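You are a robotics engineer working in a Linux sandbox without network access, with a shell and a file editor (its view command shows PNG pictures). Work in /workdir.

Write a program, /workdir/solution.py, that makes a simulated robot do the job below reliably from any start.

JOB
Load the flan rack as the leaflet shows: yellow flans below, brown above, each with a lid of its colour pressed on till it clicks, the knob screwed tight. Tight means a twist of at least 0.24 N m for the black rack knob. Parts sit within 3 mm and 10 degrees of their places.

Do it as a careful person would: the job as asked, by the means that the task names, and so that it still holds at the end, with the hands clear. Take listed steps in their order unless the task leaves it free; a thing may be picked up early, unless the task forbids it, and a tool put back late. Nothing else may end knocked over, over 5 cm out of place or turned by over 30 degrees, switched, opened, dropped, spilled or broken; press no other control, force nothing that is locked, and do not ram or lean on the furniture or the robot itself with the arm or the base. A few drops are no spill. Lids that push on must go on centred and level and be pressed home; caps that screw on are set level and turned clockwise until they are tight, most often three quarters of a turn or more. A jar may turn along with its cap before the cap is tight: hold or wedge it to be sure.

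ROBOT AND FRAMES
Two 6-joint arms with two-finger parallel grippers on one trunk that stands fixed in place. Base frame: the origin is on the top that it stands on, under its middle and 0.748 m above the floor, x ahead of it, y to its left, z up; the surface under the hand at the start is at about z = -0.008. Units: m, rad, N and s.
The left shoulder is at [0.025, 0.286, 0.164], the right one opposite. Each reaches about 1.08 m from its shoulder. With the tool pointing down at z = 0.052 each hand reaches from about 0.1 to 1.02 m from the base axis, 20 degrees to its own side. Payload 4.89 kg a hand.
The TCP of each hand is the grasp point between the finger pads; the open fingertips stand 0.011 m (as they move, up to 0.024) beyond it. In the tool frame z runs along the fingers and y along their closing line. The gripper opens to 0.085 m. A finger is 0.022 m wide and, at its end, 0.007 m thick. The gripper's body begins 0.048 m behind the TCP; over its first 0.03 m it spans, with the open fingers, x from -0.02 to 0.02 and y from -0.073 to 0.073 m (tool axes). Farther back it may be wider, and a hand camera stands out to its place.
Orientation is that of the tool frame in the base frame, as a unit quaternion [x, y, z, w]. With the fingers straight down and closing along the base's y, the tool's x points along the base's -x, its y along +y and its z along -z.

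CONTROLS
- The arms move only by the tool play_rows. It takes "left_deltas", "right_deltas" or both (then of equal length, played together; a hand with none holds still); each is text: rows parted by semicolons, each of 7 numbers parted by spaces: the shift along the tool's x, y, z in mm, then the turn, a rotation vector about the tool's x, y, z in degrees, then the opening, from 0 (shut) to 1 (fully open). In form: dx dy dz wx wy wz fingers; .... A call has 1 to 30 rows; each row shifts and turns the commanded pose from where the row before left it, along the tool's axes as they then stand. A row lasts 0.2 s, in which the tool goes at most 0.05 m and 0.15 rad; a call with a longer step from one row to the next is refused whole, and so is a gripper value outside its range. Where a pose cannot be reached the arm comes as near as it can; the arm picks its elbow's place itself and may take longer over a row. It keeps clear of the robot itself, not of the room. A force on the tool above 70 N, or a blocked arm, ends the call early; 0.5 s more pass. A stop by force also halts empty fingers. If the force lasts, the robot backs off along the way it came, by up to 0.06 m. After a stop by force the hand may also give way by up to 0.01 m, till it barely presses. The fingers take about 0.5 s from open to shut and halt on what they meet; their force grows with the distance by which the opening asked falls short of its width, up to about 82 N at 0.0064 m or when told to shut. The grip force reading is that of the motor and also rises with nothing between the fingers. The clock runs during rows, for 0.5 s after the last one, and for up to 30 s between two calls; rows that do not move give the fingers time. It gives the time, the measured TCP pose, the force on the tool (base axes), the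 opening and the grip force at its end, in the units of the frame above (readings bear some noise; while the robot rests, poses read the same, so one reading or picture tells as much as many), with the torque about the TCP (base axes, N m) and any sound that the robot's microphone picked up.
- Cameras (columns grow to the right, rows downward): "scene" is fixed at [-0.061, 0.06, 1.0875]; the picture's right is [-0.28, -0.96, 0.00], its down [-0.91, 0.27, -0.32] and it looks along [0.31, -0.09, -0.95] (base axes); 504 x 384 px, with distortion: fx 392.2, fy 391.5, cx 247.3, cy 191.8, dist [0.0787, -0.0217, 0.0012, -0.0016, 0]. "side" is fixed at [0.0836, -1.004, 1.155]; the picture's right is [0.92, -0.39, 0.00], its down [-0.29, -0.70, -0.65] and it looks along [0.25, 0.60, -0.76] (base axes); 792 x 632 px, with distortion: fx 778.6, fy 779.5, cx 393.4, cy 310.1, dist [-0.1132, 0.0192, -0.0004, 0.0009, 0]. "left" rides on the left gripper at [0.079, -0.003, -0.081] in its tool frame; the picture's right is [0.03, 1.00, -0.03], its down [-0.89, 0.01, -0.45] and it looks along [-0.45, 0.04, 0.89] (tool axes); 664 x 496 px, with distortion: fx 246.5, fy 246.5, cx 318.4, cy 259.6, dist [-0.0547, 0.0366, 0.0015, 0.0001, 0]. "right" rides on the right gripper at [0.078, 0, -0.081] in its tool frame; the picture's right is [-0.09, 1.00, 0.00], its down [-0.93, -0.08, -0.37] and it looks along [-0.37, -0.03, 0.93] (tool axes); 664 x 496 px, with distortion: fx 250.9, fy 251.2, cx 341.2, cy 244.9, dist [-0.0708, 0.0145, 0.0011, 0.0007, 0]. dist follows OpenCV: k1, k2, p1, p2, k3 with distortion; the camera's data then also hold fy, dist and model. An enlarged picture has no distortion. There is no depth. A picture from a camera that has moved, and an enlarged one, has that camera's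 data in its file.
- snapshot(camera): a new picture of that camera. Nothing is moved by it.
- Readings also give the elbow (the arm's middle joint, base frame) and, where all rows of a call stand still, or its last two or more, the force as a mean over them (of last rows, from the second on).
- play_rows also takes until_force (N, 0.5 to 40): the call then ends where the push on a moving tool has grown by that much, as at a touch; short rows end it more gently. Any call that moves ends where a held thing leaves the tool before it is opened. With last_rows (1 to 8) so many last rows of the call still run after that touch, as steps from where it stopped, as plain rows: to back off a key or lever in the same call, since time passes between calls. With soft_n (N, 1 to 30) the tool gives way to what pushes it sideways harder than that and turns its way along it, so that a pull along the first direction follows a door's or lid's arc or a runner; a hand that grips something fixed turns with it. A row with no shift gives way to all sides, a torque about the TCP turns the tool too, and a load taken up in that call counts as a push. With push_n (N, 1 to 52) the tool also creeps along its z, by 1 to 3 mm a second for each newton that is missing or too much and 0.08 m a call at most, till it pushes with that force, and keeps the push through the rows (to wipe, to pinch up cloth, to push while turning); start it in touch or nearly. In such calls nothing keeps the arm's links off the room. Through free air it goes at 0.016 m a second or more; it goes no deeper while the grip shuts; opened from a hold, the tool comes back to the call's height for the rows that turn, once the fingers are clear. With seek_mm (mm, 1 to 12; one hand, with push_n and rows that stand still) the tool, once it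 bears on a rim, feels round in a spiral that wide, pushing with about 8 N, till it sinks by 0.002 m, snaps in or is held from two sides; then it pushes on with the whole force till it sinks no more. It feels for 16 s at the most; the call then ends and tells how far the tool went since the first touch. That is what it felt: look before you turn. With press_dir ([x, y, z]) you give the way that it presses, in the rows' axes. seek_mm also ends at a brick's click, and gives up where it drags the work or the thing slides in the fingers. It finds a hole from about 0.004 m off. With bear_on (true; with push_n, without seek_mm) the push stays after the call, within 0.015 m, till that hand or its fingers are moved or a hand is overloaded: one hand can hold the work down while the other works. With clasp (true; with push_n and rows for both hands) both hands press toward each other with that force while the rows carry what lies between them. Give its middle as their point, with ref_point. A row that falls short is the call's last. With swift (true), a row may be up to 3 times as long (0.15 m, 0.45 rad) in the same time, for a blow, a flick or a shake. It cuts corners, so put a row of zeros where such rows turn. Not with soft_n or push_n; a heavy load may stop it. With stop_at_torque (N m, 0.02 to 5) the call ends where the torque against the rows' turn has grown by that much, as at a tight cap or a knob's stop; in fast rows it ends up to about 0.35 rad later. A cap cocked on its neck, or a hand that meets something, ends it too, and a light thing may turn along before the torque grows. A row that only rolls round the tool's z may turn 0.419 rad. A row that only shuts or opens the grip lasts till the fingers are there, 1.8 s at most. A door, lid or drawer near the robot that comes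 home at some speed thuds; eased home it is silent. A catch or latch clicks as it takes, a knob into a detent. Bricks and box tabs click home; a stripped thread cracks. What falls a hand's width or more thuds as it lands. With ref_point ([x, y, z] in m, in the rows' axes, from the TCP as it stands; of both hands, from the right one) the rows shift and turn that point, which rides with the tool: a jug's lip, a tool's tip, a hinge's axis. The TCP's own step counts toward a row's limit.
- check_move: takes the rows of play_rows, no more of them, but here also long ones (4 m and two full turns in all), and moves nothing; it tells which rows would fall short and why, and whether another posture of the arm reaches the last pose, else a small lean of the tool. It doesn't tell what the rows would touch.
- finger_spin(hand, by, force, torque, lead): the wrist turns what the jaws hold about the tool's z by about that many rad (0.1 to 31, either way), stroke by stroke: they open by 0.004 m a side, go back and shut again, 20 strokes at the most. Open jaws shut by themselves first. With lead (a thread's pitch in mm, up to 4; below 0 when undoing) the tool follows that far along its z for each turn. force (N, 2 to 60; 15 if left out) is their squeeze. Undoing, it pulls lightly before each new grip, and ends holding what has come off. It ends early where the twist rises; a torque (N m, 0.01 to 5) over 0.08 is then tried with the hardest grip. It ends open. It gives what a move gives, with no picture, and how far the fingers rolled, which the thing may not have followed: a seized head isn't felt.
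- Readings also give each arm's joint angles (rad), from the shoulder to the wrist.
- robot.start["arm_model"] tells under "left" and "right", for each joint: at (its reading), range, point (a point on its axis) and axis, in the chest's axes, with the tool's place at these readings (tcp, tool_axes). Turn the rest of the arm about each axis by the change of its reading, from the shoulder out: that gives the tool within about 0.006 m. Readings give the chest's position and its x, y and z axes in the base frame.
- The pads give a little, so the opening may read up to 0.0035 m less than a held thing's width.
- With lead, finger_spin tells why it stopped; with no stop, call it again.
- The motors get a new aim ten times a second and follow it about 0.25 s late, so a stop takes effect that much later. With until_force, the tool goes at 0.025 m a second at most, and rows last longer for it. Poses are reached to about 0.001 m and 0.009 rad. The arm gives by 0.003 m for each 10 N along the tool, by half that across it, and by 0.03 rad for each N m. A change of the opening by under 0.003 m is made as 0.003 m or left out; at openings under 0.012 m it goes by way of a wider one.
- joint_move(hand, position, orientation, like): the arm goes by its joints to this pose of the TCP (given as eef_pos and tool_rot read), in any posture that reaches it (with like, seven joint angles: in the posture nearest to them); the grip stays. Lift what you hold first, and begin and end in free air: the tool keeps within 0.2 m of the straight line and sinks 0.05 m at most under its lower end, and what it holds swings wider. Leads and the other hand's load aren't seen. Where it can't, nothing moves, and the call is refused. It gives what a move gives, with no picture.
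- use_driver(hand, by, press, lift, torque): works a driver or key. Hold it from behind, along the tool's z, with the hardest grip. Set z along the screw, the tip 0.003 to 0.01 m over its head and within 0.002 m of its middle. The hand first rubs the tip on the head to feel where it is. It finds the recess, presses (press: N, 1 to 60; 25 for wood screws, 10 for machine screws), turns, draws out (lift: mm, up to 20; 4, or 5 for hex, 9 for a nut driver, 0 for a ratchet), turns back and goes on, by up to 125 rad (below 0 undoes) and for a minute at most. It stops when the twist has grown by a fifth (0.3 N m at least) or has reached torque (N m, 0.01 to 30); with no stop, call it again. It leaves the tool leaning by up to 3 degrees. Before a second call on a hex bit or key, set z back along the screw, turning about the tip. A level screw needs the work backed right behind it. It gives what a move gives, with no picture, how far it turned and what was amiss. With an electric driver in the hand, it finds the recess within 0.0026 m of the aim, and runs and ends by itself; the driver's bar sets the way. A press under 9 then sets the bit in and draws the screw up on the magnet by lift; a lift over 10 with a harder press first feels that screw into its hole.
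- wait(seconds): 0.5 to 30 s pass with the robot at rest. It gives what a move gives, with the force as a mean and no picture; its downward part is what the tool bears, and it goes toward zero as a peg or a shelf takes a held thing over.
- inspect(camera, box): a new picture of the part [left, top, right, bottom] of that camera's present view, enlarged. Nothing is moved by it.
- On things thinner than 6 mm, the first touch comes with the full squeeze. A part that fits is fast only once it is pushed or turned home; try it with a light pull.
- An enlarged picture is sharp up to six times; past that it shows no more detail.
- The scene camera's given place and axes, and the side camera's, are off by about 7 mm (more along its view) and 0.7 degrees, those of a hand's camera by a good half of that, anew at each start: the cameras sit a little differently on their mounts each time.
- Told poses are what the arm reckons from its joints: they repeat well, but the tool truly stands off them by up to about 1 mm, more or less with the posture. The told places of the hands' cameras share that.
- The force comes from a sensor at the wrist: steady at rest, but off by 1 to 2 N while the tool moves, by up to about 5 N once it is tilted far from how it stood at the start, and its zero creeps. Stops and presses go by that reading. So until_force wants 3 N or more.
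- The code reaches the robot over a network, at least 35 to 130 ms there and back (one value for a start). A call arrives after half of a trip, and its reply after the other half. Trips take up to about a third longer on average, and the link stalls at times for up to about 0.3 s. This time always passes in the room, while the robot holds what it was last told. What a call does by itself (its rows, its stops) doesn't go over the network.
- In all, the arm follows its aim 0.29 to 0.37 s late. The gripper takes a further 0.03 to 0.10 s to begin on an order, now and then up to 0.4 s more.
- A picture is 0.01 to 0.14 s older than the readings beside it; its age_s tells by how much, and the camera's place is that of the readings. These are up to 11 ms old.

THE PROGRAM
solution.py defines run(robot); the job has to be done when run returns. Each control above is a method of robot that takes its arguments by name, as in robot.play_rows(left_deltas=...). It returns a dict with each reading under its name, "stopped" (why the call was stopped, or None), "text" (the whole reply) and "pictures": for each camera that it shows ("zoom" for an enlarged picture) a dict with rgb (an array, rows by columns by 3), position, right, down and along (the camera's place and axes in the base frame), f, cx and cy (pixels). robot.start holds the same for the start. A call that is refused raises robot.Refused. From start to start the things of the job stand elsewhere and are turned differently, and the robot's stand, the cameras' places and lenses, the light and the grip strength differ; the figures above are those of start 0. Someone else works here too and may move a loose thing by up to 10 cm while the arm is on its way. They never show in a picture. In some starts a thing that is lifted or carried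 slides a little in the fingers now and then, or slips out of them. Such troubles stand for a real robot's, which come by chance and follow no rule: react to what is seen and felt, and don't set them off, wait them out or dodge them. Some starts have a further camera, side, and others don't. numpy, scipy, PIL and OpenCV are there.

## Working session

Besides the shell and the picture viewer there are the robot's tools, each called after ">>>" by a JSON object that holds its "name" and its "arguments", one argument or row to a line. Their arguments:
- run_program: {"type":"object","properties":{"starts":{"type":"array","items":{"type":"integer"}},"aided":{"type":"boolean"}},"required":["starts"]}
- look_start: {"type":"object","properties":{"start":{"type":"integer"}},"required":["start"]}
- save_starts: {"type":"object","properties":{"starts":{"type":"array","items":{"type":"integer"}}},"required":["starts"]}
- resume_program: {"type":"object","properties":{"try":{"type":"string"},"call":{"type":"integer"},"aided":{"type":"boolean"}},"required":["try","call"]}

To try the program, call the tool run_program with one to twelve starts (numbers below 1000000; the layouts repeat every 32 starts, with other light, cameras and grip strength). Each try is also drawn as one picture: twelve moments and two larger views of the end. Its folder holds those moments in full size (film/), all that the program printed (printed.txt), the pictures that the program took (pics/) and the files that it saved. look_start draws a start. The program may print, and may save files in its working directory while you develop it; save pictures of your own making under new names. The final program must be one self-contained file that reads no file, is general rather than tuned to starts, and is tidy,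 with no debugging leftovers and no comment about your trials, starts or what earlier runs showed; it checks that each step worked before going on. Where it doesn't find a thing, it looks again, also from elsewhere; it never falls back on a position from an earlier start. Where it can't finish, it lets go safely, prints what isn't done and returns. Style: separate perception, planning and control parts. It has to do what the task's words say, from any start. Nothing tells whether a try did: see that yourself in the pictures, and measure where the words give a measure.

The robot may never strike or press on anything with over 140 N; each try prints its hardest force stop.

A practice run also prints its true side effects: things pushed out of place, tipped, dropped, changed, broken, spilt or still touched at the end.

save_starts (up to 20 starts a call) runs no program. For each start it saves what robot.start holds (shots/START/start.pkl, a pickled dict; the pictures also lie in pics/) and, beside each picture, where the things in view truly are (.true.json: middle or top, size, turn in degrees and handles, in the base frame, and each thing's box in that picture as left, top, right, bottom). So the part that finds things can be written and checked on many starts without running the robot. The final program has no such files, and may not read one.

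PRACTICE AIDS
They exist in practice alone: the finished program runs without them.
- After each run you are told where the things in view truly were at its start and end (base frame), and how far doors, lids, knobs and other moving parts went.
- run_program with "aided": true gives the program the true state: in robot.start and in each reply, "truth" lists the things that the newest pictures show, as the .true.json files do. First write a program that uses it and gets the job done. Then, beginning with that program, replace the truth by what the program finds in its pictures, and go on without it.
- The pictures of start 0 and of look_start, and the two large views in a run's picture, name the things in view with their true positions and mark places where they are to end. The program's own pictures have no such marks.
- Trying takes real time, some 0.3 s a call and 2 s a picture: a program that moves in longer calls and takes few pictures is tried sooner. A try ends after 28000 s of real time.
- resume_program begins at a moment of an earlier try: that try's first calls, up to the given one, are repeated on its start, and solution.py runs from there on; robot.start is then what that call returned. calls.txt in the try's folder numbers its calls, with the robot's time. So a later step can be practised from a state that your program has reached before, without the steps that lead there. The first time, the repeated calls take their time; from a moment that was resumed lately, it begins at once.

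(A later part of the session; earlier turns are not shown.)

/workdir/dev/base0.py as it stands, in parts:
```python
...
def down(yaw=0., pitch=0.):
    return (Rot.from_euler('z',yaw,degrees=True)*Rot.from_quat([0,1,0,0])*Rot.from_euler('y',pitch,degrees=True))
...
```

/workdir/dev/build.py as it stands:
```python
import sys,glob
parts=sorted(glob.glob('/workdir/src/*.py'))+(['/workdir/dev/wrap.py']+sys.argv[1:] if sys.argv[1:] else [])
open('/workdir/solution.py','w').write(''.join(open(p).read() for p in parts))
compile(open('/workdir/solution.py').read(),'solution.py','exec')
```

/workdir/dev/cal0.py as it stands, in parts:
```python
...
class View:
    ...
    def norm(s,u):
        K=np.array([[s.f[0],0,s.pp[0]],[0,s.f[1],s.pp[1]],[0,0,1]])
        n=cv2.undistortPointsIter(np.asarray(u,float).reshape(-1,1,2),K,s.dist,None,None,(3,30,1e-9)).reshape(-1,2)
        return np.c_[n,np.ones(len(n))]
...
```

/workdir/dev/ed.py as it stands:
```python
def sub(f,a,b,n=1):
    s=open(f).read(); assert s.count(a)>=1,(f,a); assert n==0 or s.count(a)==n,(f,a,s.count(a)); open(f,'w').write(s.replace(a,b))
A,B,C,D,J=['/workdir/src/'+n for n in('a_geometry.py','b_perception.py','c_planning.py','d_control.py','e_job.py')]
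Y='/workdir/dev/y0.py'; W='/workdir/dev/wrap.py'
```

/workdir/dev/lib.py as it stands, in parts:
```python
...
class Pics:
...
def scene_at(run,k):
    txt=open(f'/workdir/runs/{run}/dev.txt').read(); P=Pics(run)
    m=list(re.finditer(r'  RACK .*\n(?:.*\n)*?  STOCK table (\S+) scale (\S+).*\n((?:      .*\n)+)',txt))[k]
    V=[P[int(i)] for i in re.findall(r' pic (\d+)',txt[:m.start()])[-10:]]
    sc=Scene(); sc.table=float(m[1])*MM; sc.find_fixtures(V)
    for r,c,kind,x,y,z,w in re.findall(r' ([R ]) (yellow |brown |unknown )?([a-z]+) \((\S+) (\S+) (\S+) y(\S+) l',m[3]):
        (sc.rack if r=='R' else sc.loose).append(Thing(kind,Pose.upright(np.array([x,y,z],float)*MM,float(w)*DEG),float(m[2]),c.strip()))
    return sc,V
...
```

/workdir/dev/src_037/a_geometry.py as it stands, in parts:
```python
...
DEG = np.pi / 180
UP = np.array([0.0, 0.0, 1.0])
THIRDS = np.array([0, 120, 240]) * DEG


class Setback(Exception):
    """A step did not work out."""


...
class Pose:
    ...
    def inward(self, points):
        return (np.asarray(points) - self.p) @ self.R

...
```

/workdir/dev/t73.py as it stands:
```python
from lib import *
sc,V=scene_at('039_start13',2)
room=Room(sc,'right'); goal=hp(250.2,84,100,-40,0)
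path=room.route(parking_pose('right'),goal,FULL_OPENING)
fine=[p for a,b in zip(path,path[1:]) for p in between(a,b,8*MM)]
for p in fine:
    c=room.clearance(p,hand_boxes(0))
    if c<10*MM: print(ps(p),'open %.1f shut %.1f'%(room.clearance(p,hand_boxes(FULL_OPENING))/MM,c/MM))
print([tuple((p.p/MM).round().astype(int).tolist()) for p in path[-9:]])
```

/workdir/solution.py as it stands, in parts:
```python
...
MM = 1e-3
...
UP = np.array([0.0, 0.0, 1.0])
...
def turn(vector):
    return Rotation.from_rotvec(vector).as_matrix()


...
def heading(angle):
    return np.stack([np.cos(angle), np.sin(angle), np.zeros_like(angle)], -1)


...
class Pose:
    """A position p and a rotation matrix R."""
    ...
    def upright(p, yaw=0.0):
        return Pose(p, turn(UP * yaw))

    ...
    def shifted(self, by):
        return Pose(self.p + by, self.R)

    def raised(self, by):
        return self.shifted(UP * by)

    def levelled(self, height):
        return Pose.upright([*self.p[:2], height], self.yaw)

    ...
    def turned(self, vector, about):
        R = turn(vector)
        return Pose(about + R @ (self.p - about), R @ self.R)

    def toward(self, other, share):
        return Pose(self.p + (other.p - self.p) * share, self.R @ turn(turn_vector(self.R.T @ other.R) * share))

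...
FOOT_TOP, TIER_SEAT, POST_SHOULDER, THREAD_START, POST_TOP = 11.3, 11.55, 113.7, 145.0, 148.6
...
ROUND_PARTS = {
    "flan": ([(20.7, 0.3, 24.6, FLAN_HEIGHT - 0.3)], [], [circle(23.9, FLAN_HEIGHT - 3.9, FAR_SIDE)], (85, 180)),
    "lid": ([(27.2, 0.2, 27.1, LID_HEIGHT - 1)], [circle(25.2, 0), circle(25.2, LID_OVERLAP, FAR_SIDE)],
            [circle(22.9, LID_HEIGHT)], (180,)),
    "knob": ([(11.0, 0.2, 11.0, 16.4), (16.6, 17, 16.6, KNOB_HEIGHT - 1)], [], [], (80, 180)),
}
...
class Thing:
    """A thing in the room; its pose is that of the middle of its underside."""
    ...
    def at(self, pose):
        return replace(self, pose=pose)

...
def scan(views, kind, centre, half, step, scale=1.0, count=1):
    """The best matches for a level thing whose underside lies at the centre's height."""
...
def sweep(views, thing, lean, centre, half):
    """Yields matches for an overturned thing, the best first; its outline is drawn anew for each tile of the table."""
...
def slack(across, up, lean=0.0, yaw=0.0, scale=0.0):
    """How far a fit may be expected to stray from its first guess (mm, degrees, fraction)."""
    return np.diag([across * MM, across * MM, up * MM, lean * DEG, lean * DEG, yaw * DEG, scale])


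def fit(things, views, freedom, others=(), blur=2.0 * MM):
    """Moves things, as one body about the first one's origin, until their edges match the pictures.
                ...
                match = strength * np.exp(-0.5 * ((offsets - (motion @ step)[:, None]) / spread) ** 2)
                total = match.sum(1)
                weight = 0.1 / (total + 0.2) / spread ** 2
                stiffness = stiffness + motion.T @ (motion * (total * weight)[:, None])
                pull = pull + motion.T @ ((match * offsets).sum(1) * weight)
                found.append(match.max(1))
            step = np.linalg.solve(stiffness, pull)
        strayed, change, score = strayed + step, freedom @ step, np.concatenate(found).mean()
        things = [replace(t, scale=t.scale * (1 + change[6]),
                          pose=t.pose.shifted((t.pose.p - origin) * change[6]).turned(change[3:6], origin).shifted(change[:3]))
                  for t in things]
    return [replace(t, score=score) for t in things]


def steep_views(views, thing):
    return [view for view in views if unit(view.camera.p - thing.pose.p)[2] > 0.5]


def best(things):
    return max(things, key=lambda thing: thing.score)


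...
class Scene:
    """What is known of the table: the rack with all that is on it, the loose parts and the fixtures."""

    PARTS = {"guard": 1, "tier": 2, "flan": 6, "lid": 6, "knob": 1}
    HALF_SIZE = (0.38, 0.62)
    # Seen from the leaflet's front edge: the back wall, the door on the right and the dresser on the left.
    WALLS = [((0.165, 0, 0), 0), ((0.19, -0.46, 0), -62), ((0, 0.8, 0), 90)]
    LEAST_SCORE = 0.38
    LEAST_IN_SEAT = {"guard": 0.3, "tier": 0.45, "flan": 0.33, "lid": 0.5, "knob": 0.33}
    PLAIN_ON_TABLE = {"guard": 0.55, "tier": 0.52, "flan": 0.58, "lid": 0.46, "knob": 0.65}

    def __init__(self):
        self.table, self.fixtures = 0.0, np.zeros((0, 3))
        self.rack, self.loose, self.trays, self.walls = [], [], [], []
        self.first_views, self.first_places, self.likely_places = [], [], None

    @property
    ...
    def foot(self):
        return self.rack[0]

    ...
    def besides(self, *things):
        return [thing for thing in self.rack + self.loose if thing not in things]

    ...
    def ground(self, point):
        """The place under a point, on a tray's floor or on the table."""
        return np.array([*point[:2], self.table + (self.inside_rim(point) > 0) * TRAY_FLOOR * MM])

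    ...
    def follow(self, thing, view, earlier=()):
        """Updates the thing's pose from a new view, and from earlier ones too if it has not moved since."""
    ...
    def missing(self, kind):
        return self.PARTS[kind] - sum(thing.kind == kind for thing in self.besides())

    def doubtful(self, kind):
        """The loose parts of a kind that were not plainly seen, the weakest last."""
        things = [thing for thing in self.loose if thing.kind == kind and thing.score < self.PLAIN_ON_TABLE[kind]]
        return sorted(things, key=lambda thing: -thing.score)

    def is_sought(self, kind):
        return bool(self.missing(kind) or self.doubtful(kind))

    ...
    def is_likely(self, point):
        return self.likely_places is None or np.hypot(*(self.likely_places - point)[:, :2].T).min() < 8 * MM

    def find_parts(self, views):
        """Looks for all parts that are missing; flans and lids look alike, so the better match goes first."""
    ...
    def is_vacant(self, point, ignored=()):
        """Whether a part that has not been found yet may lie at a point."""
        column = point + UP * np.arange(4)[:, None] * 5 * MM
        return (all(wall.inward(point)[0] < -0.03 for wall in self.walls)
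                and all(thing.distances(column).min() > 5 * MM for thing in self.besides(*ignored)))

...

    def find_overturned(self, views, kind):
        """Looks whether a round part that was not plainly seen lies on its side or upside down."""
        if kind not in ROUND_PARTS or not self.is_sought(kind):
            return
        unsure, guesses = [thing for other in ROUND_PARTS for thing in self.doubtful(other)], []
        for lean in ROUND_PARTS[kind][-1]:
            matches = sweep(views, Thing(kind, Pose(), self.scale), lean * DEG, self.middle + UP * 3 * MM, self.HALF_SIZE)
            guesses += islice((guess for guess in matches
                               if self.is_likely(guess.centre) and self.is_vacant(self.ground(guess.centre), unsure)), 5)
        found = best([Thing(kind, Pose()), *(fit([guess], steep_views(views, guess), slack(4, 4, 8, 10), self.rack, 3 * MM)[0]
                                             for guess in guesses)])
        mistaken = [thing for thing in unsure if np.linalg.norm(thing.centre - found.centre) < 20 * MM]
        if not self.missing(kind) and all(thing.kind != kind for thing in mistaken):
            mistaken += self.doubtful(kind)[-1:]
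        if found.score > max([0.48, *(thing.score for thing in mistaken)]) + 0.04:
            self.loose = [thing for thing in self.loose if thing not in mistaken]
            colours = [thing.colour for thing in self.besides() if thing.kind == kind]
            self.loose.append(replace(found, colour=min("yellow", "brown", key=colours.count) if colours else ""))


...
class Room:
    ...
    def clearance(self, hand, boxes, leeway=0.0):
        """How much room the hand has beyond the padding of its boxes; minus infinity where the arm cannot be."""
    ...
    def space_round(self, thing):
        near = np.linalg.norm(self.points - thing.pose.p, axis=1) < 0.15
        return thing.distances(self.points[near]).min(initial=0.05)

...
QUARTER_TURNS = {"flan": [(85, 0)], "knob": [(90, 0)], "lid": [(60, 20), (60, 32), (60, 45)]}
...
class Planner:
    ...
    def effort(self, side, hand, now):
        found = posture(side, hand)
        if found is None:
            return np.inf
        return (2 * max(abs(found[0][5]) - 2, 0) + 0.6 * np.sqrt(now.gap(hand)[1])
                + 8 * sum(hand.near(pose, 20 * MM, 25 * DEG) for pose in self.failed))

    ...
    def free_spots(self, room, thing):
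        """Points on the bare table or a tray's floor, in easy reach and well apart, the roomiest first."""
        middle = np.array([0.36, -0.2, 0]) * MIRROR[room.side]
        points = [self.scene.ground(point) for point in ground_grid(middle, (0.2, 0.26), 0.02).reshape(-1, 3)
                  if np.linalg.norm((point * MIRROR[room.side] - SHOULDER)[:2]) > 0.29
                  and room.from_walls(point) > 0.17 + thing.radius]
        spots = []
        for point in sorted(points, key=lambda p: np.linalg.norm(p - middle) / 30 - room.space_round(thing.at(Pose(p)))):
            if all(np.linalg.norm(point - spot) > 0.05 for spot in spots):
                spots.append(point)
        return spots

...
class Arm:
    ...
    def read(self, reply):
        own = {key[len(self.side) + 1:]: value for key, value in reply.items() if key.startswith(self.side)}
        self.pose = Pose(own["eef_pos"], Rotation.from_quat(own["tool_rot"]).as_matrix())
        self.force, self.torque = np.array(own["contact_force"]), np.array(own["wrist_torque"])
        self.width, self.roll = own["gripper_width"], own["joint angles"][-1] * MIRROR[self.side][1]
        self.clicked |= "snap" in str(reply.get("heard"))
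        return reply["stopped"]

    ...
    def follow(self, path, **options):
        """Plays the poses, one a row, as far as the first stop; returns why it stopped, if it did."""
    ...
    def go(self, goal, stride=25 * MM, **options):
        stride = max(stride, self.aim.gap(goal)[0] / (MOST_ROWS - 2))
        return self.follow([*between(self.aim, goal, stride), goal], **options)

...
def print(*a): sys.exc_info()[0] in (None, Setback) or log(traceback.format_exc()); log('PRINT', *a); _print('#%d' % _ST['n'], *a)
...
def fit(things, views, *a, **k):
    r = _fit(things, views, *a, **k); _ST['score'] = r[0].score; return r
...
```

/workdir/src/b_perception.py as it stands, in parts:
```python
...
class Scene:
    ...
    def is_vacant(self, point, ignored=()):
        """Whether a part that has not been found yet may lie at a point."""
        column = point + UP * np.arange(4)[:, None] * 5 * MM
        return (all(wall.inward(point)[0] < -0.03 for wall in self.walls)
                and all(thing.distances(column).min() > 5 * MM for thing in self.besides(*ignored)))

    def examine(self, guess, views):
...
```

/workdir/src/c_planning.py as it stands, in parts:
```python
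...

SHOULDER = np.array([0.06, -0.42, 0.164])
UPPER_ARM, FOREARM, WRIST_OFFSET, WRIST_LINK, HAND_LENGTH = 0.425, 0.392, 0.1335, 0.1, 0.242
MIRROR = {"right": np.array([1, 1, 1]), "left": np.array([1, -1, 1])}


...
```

```bash
cd /workdir/dev; export OMP_NUM_THREADS=1 OPENBLAS_NUM_THREADS=1; python - <<'E'
from ed import *
sub(C,'''SHOULDER = np.array([0.06, -0.42, 0.164])
''','')
sub(C,'''MIRROR = {"right": np.array([1, 1, 1]), "left": np.array([1, -1, 1])}
''','')
sub(A,'''THIRDS = np.array([0, 120, 240]) * DEG
''','''THIRDS = np.array([0, 120, 240]) * DEG

# Places are given for the right arm; the left arm mirrors them.
MIRROR = {"right": np.array([1, 1, 1]), "left": np.array([1, -1, 1])}
SHOULDER = np.array([0.06, -0.42, 0.164])
''')
sub(B,'''        return (all(wall.inward(point)[0] < -0.03 for wall in self.walls)
''','''        return (all(wall.inward(point)[0] < -0.03 for wall in self.walls)
                and all(np.hypot(*(point * mirror - SHOULDER)[:2]) > 0.11 for mirror in MIRROR.values())
''')
E
sed -n 36,245p ../src/a_geometry.py
```

```text
def turn_vector(matrix):
    return Rotation.from_matrix(matrix).as_rotvec()


def heading(angle):
    return np.stack([np.cos(angle), np.sin(angle), np.zeros_like(angle)], -1)


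def bearing(vector):
    return np.arctan2(vector[1], vector[0])


def unit(vectors):
    return vectors / np.maximum(np.linalg.norm(vectors, axis=-1, keepdims=True), 1e-12)


def wrap(angle, period=2 * np.pi):
    return (angle + period / 2) % period - period / 2


class Pose:
    """A position p and a rotation matrix R."""

    def __init__(self, p=(0, 0, 0), R=None):
        self.p = np.array(p, float)
        self.R = np.eye(3) if R is None else np.array(R, float)

    @staticmethod
    def upright(p, yaw=0.0):
        return Pose(p, turn(UP * yaw))

    def __matmul__(self, other):
        return Pose(self.p + self.R @ other.p, self.R @ other.R)

    def inverse(self):
        return Pose(-self.p @ self.R, self.R.T)

    def outward(self, points):
        return np.asarray(points) @ self.R.T + self.p

    def inward(self, points):
        return (np.asarray(points) - self.p) @ self.R

    def shifted(self, by):
        return Pose(self.p + by, self.R)

    def raised(self, by):
        return self.shifted(UP * by)

    def levelled(self, height):
        return Pose.upright([*self.p[:2], height], self.yaw)

    def drawn_back(self, by):
        return self.shifted(-self.R[:, 2] * by)

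    def turned(self, vector, about):
        R = turn(vector)
        return Pose(about + R @ (self.p - about), R @ self.R)

    def toward(self, other, share):
        return Pose(self.p + (other.p - self.p) * share, self.R @ turn(turn_vector(self.R.T @ other.R) * share))

    def gap(self, other):
        """Distance and angle to another pose."""
        return np.linalg.norm(other.p - self.p), np.linalg.norm(turn_vector(self.R.T @ other.R))

    def near(self, other, distance, angle):
        return bool(np.all(np.less(self.gap(other), (distance, angle))))

    @property
    def yaw(self):
        return np.arctan2(self.R[1, 0] - self.R[0, 1], self.R[0, 0] + self.R[1, 1])

    @property
    def lean(self):
        return np.arccos(np.clip(self.R[2, 2], -1, 1))


def between(start, goal, stride=45 * MM):
    """Poses on the straight way to the goal, a row apart."""
    distance, angle = start.gap(goal)
    count = max(1, int(np.ceil(max(distance / stride, angle / 0.14))))
    return [start.toward(goal, k / count) for k in range(1, count + 1)]


def hand_rotation(yaw, tilt=0.0):
    """Fingers down, the camera facing along yaw; a tilt leans the wrist that way."""
    return turn(UP * yaw) @ np.diag([-1.0, 1.0, -1.0]) @ turn([0, tilt, 0])


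FULL_OPENING = 85 * MM
PAD_HALF_WIDTH = 11 * MM


def tip_reach(opening):
    """How far the fingertips stand beyond the TCP."""
    return np.sqrt((57.15 * MM) ** 2 - (opening / 2 - 5 * MM) ** 2) - 32.4 * MM


def hand_boxes(opening, closing_to=None):
    """Low and high corners of boxes round the hand, in the tool frame: fingers, body, camera."""
    y, tip = opening / 2 / MM, tip_reach(opening) / MM
    closed = opening if closing_to is None else closing_to
    finger = [((-11, closed / 2 / MM, tip - 38), (11, y + 7, tip_reach(closed) / MM)),
              ((-11, y, tip - 46), (11, y + 14, tip - 6)),
              ((-20, y + 1, -85), (20, min(y + 36, 73), tip - 39))]
    mirrored = [((a[0], -b[1], a[2]), (b[0], -a[1], b[2])) for a, b in finger]
    body = [((-20, -73, -102), (20, 73, -48)), ((-38, -38, -200), (38, 38, -102)),
            ((-56, -19, -124), (-31, 19, -84)),
            ((38, -8, -130), (70, 8, -106)), ((60, -20, -118), (98, 20, -80))]
    return np.array(finger + mirrored + body) * MM


def corners(boxes):
    return np.where(np.array(list(product((False, True), repeat=3))), boxes[:, None, 1], boxes[:, None, 0])


ALL_ROUND, NEAR_SIDE, FAR_SIDE = 0, 1, -1


def circle(radius, z, side=ALL_ROUND, at=(0, 0, 0), spacing=2.0):
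    """Edge samples in mm: rows of point, tangent and the way the edge must face to be seen."""
    angle = np.linspace(0, 2 * np.pi, max(16, int(2 * np.pi * radius / spacing)), endpoint=False)
    out = heading(angle)
    return np.hstack([at + out * radius + UP * z, np.cross(UP, out), out * side])


def line(start, end, facing=(0, 0, 0), spacing=2.0):
    start, end = np.array(start, float), np.array(end, float)
    count = max(2, int(np.linalg.norm(end - start) / spacing))
    points = start + (np.arange(count)[:, None] + 0.5) / count * (end - start)
    return np.hstack([points, np.tile([*unit(end - start), *facing], (count, 1))])


def rectangle(length, width, z, corner):
    a, b = length / 2, width / 2
    return [edge for k in (-1, 1) for edge in (line((corner - a, k * b, z), (a - corner, k * b, z), spacing=4),
                                               line((k * a, corner - b, z), (k * a, b - corner, z), spacing=4))]


class Shape:
    """Visible edges and solid upright cylinders (x, y, radius, bottom, top), given in mm."""

    def __init__(self, edges, solids=(), period=0.0):
        rows = np.vstack(edges)
        self.points, self.tangents, self.facing = rows[:, :3] * MM, rows[:, 3:6], rows[:, 6:]
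        self.solids = np.array(solids, float).reshape(-1, 5) * MM
        self.period = period

    @cached_property
    def surface(self):
        """Points on the tops and sides of the solids."""
        return np.vstack([circle(r, z, at=(x, y, 0), spacing=4)[:, :3] * MM
                          for x, y, radius, bottom, top in self.solids / MM
                          for r, z in [*product([radius], np.arange(top, bottom, -8)),
                                       *product(np.arange(2, radius, 10), [top])]])


CUP_CIRCLE = 44.4
FOOT_TOP, TIER_SEAT, POST_SHOULDER, THREAD_START, POST_TOP = 11.3, 11.55, 113.7, 145.0, 148.6
CUP_FLOOR, CUP_RIM, TIER_HEIGHT = 3.9, 12.6, 54.0
FLAN_HEIGHT, LID_HEIGHT, LID_OVERLAP = 41.4, 11.5, 7.5
GUARD_HEIGHT, KNOB_HEIGHT = 17.3, 28.5
TRAY_FLOOR, TRAY_RIM = 6.0, 12.5
CUPS = heading(THIRDS) * CUP_CIRCLE


def post_edges():
    """The three-sided post, a flat toward each cup, and the end of its stud."""
    edges = [circle(2.9, POST_TOP - 0.3)]
    for out in heading(THIRDS):
        a, b = (out * 4.65 + np.cross(UP, out) * k * 6.8 for k in (-1, 1))
        edges.append(line(a + UP * POST_SHOULDER, b + UP * POST_SHOULDER, out + UP * 0.3, 0.7))
        edges += [line(c + UP * (FOOT_TOP + 4), c + UP * POST_SHOULDER, out, 4.0) for c in (a, b)]
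    return edges


def spoke_edges():
    return [line(out * 15 + side + UP * 3, out * 39 + side + UP * 3)
            for out in heading(np.arange(6) * 60 * DEG) for side in (np.cross(UP, out) * k * 2.5 for k in (-1, 1))]


SHAPES = {
    "foot": Shape([circle(66.2, FOOT_TOP), circle(67.3, 4.9, NEAR_SIDE)], [(0, 0, 67, 5.3, FOOT_TOP)]),
    "post": Shape(post_edges(), [(0, 0, 7, FOOT_TOP, POST_SHOULDER), (0, 0, 3.8, POST_SHOULDER, POST_TOP)],
                  120 * DEG),
    "tier": Shape([circle(12.0, TIER_HEIGHT - 0.4, spacing=1.0)]
                  + [edge for at in CUPS for edge in (
                      circle(7.6, CUP_FLOOR, at=at, spacing=1.0), circle(21.8, CUP_FLOOR, FAR_SIDE, at),
                      circle(25.55, CUP_RIM, at=at), circle(26.45, CUP_RIM - 0.9, at=at))],
                  [(0, 0, 12, 0, TIER_HEIGHT)] + [(x, y, 26.4, 0, CUP_RIM) for x, y, _ in CUPS], 120 * DEG),
    "flan": Shape([circle(24.2, FLAN_HEIGHT, spacing=1.0), circle(24.7, FLAN_HEIGHT - 0.3, FAR_SIDE),
                   circle(23.9, FLAN_HEIGHT - 3.9, FAR_SIDE, spacing=1.0), circle(20.7, 0.5, NEAR_SIDE, spacing=1.5)],
                  [(0, 0, 21, 0, 16), (0, 0, 23, 16, 32), (0, 0, 25, 32, FLAN_HEIGHT)]),
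    "lid": Shape([circle(27.0, LID_HEIGHT - 1, FAR_SIDE, spacing=1.0), circle(27.15, 0.5, NEAR_SIDE, spacing=1.0),
                  circle(22.9, LID_HEIGHT), circle(22.1, LID_HEIGHT - 1.5, FAR_SIDE)],
                 [(0, 0, 27.7, 0, LID_HEIGHT)]),
    "guard": Shape([circle(49.6, 2.8), circle(40.4, 2.8), circle(12.0, GUARD_HEIGHT, spacing=1.0),
                    circle(4.35, GUARD_HEIGHT, spacing=0.5)] + spoke_edges(),
                   [(0, 0, 12, 0, GUARD_HEIGHT), (0, 0, 50, 0, 3)], 60 * DEG),
    "knob": Shape([circle(16.45, KNOB_HEIGHT - 1.4, FAR_SIDE, spacing=1.0), circle(16.5, 17, NEAR_SIDE, spacing=1.0),
                   circle(11.0, 0.2, NEAR_SIDE)],
                  [(0, 0, 11, 0, 17), (0, 0, 16.9, 17, KNOB_HEIGHT)]),
    "tray": Shape(rectangle(290, 192, TRAY_RIM, 15), period=np.pi),
    "basket": Shape(rectangle(262, 177, 52, 30), period=np.pi),
    "leaflet": Shape([line((0, -210, 0), (0, 210, 0), spacing=4),
                      *(line((0, y, 0), (114, y, 200), spacing=4) for y in (-210, 210))], period=np.pi),
}
```

```bash
cd /workdir; python dev/build.py; awk 'length>120{print FILENAME":"FNR": "$0}' src/*.py | sed 's#src/##'; python - <<'E'
import ast,re,collections
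s=open('solution.py').read(); t=ast.parse(s)
c=collections.Counter(re.findall(r'[A-Za-z_]\w*',s))
names=set()
for n in ast.walk(t):
    if isinstance(n,(ast.FunctionDef,ast.ClassDef)): names.add(n.name)
    elif isinstance(n,ast.Name) and isinstance(n.ctx,ast.Store): names.add(n.id)
    elif isinstance(n,ast.alias): names.add(n.asname or n.name)
    elif isinstance(n,ast.arg): names.add(n.arg)
    elif isinstance(n,ast.Attribute) and isinstance(n.ctx,ast.Store): names.add(n.attr)
print('unused',[n for n in names if c[n]<2])
for f in ast.walk(t):
    if isinstance(f,ast.FunctionDef):
        st={n.id for n in ast.walk(f) if isinstance(n,ast.Name) and isinstance(n.ctx,ast.Store)}|{a.arg for a in f.args.args}
        ld={n.id for n in ast.walk(f) if isinstance(n,ast.Name) and isinstance(n.ctx,ast.Load)}
        if st-ld-{'_','self'}: print(f.name,st-ld-{'_','self'})
E
grep -n "#" solution.py | grep -v "====\|# ----" | cut -c1-150
```

```text
b_perception.py:293:                           pose=t.pose.shifted((t.pose.p - origin) * change[6]).turned(change[3:6], origin).shifted(change[:3]))
b_perception.py:509:         guesses = [knob.at(self.foot.pose.raised((THREAD_START - depth) * self.scale * MM)) for depth in range(0, 12, 2)]
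b_perception.py:613:         for kinds, level, step in ((["guard"], 0, 1.8), (["tier"], 0, 1.8), (["flan", "lid"], 5, 1.8), (["knob"], 0, 1.4)):
b_perception.py:615:                        for guess in scan(views, kind, self.middle + UP * level * MM, self.HALF_SIZE, step * MM, self.scale, 16)]
b_perception.py:616:             guesses = [guess for guess in guesses if guess.score > 0.35 and (not narrowed or self.is_likely(guess.pose.p))]
b_perception.py:660:             guesses += islice(filter(is_free, sweep(views, part, lean * DEG, self.foot.pose.levelled(level).p, 0.064)), 2)
b_perception.py:679:             matches = sweep(views, Thing(kind, Pose(), self.scale), lean * DEG, self.middle + UP * 3 * MM, self.HALF_SIZE)
b_perception.py:681:                                if self.is_likely(guess.centre) and self.is_vacant(self.ground(guess.centre), unsure)), 5)
b_perception.py:682:         found = best([Thing(kind, Pose()), *(fit([guess], steep_views(views, guess), slack(4, 4, 8, 10), self.rack, 3 * MM)[0]
c_planning.py:113:         return [Pose(base + heading(angle) * radius + UP * z, turn(UP * twist * share) @ start.toward(untwisted, share).R)
c_planning.py:318:         for point in sorted(points, key=lambda p: np.linalg.norm(p - middle) / 30 - room.space_round(thing.at(Pose(p)))):
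c_planning.py:327:             stances += [(lean * way, lift) for (lean, lift), way in product(QUARTER_TURNS[load.kind], (1, -1))] + [(180, 0)]
c_planning.py:349:         return min(hands, key=lambda hand: self.effort(side, hand, now) - room.clearance(hand.raised(8 * MM), boxes) / MM)
e_job.py:243:         arm.go(arm.aim.raised(place.hand.p[2] - 5 * MM - arm.aim.p[2]), touch * MM / 2, until_force=touch, soft_n=max(touch / 5, 1))
e_job.py:329:         return arm.follow([arm.aim @ Pose.upright((0, 0, 0), a) for a in np.arange(step, angle + step / 2, step)], **options)
unused ['__str__', '__matmul__']
20:# Places are given for the right arm; the left arm mirrors them.
30:# Geometry: poses, and the shapes of the hand and of the things
246:# The round parts, which may get overturned: their walls (radius and height of the lower and the upper end),
247:# the further edges on their undersides and tops, and the leans in degrees at which they may come to rest.
345:# Perception: camera views, calibration, and matching the shapes' edges to pictures
728:    # Seen from the leaflet's front edge: the back wall, the door on the right and the dresser on the left.
1036:# Planning: reach, clearance, grasps and routes
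1209:    width: float        # between the jaws
1210:    squeeze: float      # how far under that width they are told to shut
1211:    heights: tuple      # of the pads' lowest point over the part's underside
1212:    gaps: tuple         # beside it while the jaws are open
1213:    touch: float        # force in N that tells it has met something
1214:    tolerance: float    # how far over its seat it may come to bear at the first try
1225:# The hand's tilts against an overturned part: to stand it up, and (with their costs) to lay it on its side or move it.
1228:# Leans in degrees and heights in mm at which it is let go on the way. A lid does not stand on its edge: it tips over.
1411:# Control: one arm with its gripper and camera
1500:# The job: the leaflet's steps, each checked before the next
1506:# The right camera's place and the hand's yaw and tilt for looking round; the left arm mirrors them.
1692:        with suppress(Setback):  # If it cannot be seen from so close, the jaws will tell whether it is there.
```

```bash
cd /workdir/dev; export OMP_NUM_THREADS=1 OPENBLAS_NUM_THREADS=1; python - <<'E'
from ed import *
sub(B,'''        things = [replace(t, scale=t.scale * (1 + change[6]),
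                          pose=t.pose.shifted((t.pose.p - origin) * change[6]).turned(change[3:6], origin).shifted(change[:3]))
                  for t in things]
''','''        shift, twist, growth = change[:3], change[3:6], change[6]
        things = [replace(t, pose=t.pose.shifted((t.pose.p - origin) * growth).turned(twist, origin).shifted(shift),
                          scale=t.scale * (1 + growth)) for t in things]
''')
sub(B,'''        guesses = [knob.at(self.foot.pose.raised((THREAD_START - depth) * self.scale * MM)) for depth in range(0, 12, 2)]
''','''        heights = (THREAD_START - np.arange(0, 12, 2)) * self.scale * MM
        guesses = [knob.at(self.foot.pose.raised(height)) for height in heights]
''')
sub(B,'''        for kinds, level, step in ((["guard"], 0, 1.8), (["tier"], 0, 1.8), (["flan", "lid"], 5, 1.8), (["knob"], 0, 1.4)):
            guesses = [guess for kind in kinds if self.missing(kind)
                       for guess in scan(views, kind, self.middle + UP * level * MM, self.HALF_SIZE, step * MM, self.scale, 16)]
            guesses = [guess for guess in guesses if guess.score > 0.35 and (not narrowed or self.is_likely(guess.pose.p))]
''','''        for kinds, level, step in self.SEARCHES:
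            centre = self.middle + UP * level * MM
            guesses = [guess for kind in kinds if self.missing(kind)
                       for guess in scan(views, kind, centre, self.HALF_SIZE, step * MM, self.scale, 16)
                       if guess.score > 0.35 and (not narrowed or self.is_likely(guess.pose.p))]
''')
sub(B,'''    LEAST_SCORE = 0.38
''','''    # The kinds that are sought together, at what height over the table and on how fine a grid, in mm.
    SEARCHES = [(["guard"], 0, 1.8), (["tier"], 0, 1.8), (["flan", "lid"], 5, 1.8), (["knob"], 0, 1.4)]
    LEAST_SCORE = 0.38
''')
sub(B,'''            guesses += islice(filter(is_free, sweep(views, part, lean * DEG, self.foot.pose.levelled(level).p, 0.064)), 2)
''','''            matches = sweep(views, part, lean * DEG, self.foot.pose.levelled(level).p, 64 * MM)
            guesses += islice(filter(is_free, matches), 2)
''')
s=open(B).read(); i=s.index("    def find_overturned"); j=s.index("        mistaken = [thing for thing in unsure")
s=s[:i]+'''    def find_overturned(self, views, kind):
        """Looks whether a round part that was not plainly seen lies on its side or upside down."""
        def is_free(thing):
            return self.is_likely(thing.centre) and self.is_vacant(self.ground(thing.centre), unsure)

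        if kind not in ROUND_PARTS or not self.is_sought(kind):
            return
        unsure = [thing for other in ROUND_PARTS for thing in self.doubtful(other)]
        part, guesses = Thing(kind, Pose(), self.scale), []
        for lean in ROUND_PARTS[kind][-1]:
            matches = sweep(views, part, lean * DEG, self.middle + UP * 3 * MM, self.HALF_SIZE)
            guesses += islice(filter(is_free, matches), 5)
        found = best([part, *(fit([guess], steep_views(views, guess), slack(4, 4, 8, 10), self.rack, 3 * MM)[0]
                              for guess in guesses)])
'''+s[j:]; open(B,'w').write(s)
sub(C,'''        return [Pose(base + heading(angle) * radius + UP * z, turn(UP * twist * share) @ start.toward(untwisted, share).R)
''','''        return [Pose(base + heading(angle) * radius + UP * z,
                     turn(UP * twist * share) @ start.toward(untwisted, share).R)
''')
sub(C,'''        spots = []
        for point in sorted(points, key=lambda p: np.linalg.norm(p - middle) / 30 - room.space_round(thing.at(Pose(p)))):
''','''        points.sort(key=lambda point: np.linalg.norm(point - middle) / 30 - room.space_round(thing.at(Pose(point))))
        spots = []
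        for point in points:
''')
sub(C,'''product(QUARTER_TURNS[load.kind], (1, -1))] + [(180, 0)]
''','''product(QUARTER_TURNS[load.kind], (1, -1))]
            stances.append((180, 0))
''')
sub(C,'''        return min(hands, key=lambda hand: self.effort(side, hand, now) - room.clearance(hand.raised(8 * MM), boxes) / MM)
''','''        costs = [self.effort(side, hand, now) - room.clearance(hand.raised(8 * MM), boxes) / MM for hand in hands]
        return hands[np.argmin(costs)]
''')
sub(J,'''        arm.go(arm.aim.raised(place.hand.p[2] - 5 * MM - arm.aim.p[2]), touch * MM / 2, until_force=touch, soft_n=max(touch / 5, 1))
''','''        below = arm.aim.raised(place.hand.p[2] - 5 * MM - arm.aim.p[2])
        arm.go(below, touch * MM / 2, until_force=touch, soft_n=max(touch / 5, 1))
''')
sub(J,'''        return arm.follow([arm.aim @ Pose.upright((0, 0, 0), a) for a in np.arange(step, angle + step / 2, step)], **options)
''','''        rolls = np.arange(step, angle + step / 2, step)
        return arm.follow([arm.aim @ Pose.upright((0, 0, 0), roll) for roll in rolls], **options)
''')
E
sed -i 's/room.route(parking_pose(.right.),goal,FULL_OPENING)/room.route(parking_pose("right"),goal,hand_boxes(FULL_OPENING,0))/' t73.py; python t73.py; python t72.py '038_start5' | tail -2
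python - <<'E'
from lib import *
sc,V=scene_at('038_start10',3); P=Pics('038_start10'); s0,V0=scene_at('038_start10',0)
sc.first_views,sc.first_places=V0,[t.centre for t in s0.besides()]
sc.loose=[]; sc.find_parts(V); sc.find_overturned(V,'flan'); print([(str(t),round(t.score,2),t.overturned) for t in sc.loose])
E
cd ..; python dev/build.py; rm -rf dev/src_040; cp -r src dev/src_040; awk 'length>120' solution.py | wc -l; sed -n 338,350p solution.py; tail -4 solution.py; md5sum solution.py
```

```text
[(349, -39, 207), (329, -6, 200), (306, 25, 193), (280, 55, 187), (250, 84, 180), (250, 84, 180), (250, 84, 140), (250, 84, 100), (250, 84, 100)]
038_start5 5 11 flan 0 1 [33. 31. 95.] l75 s0.48 flans 0.21 0.64
038_start5 6 11 flan 0 1 [33. 31. 95.] l76 s0.46 flans 0.19 0.66
[('guard', np.float64(0.6), False), ('brown lid', np.float64(0.69), np.False_), ('brown lid', np.float64(0.7), np.False_), ('brown flan', np.float64(0.79), np.False_), ('brown flan', np.float64(0.77), np.False_), ('brown lid', np.float64(0.56), np.False_), ('knob', np.float64(0.83), np.False_), ('brown flan', np.float64(0.71), np.True_)]
0
        return np.hypot(np.maximum(across, 0), np.maximum(along, 0)).min(1)

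    def __str__(self):
        return f"{self.colour} {self.kind}".strip()


# ======================================================================================
# Perception: camera views, calibration, and matching the shapes' edges to pictures
# ======================================================================================

def sample(image, pixels):
    pixels = np.asarray(pixels, np.float32)
    values = cv2.remap(image, pixels.reshape(len(pixels), -1, 2), None, cv2.INTER_LINEAR,


def run(robot):
    Job(robot).run()
4d0d1300df0ed2253303162d13b574e5  solution.py
```

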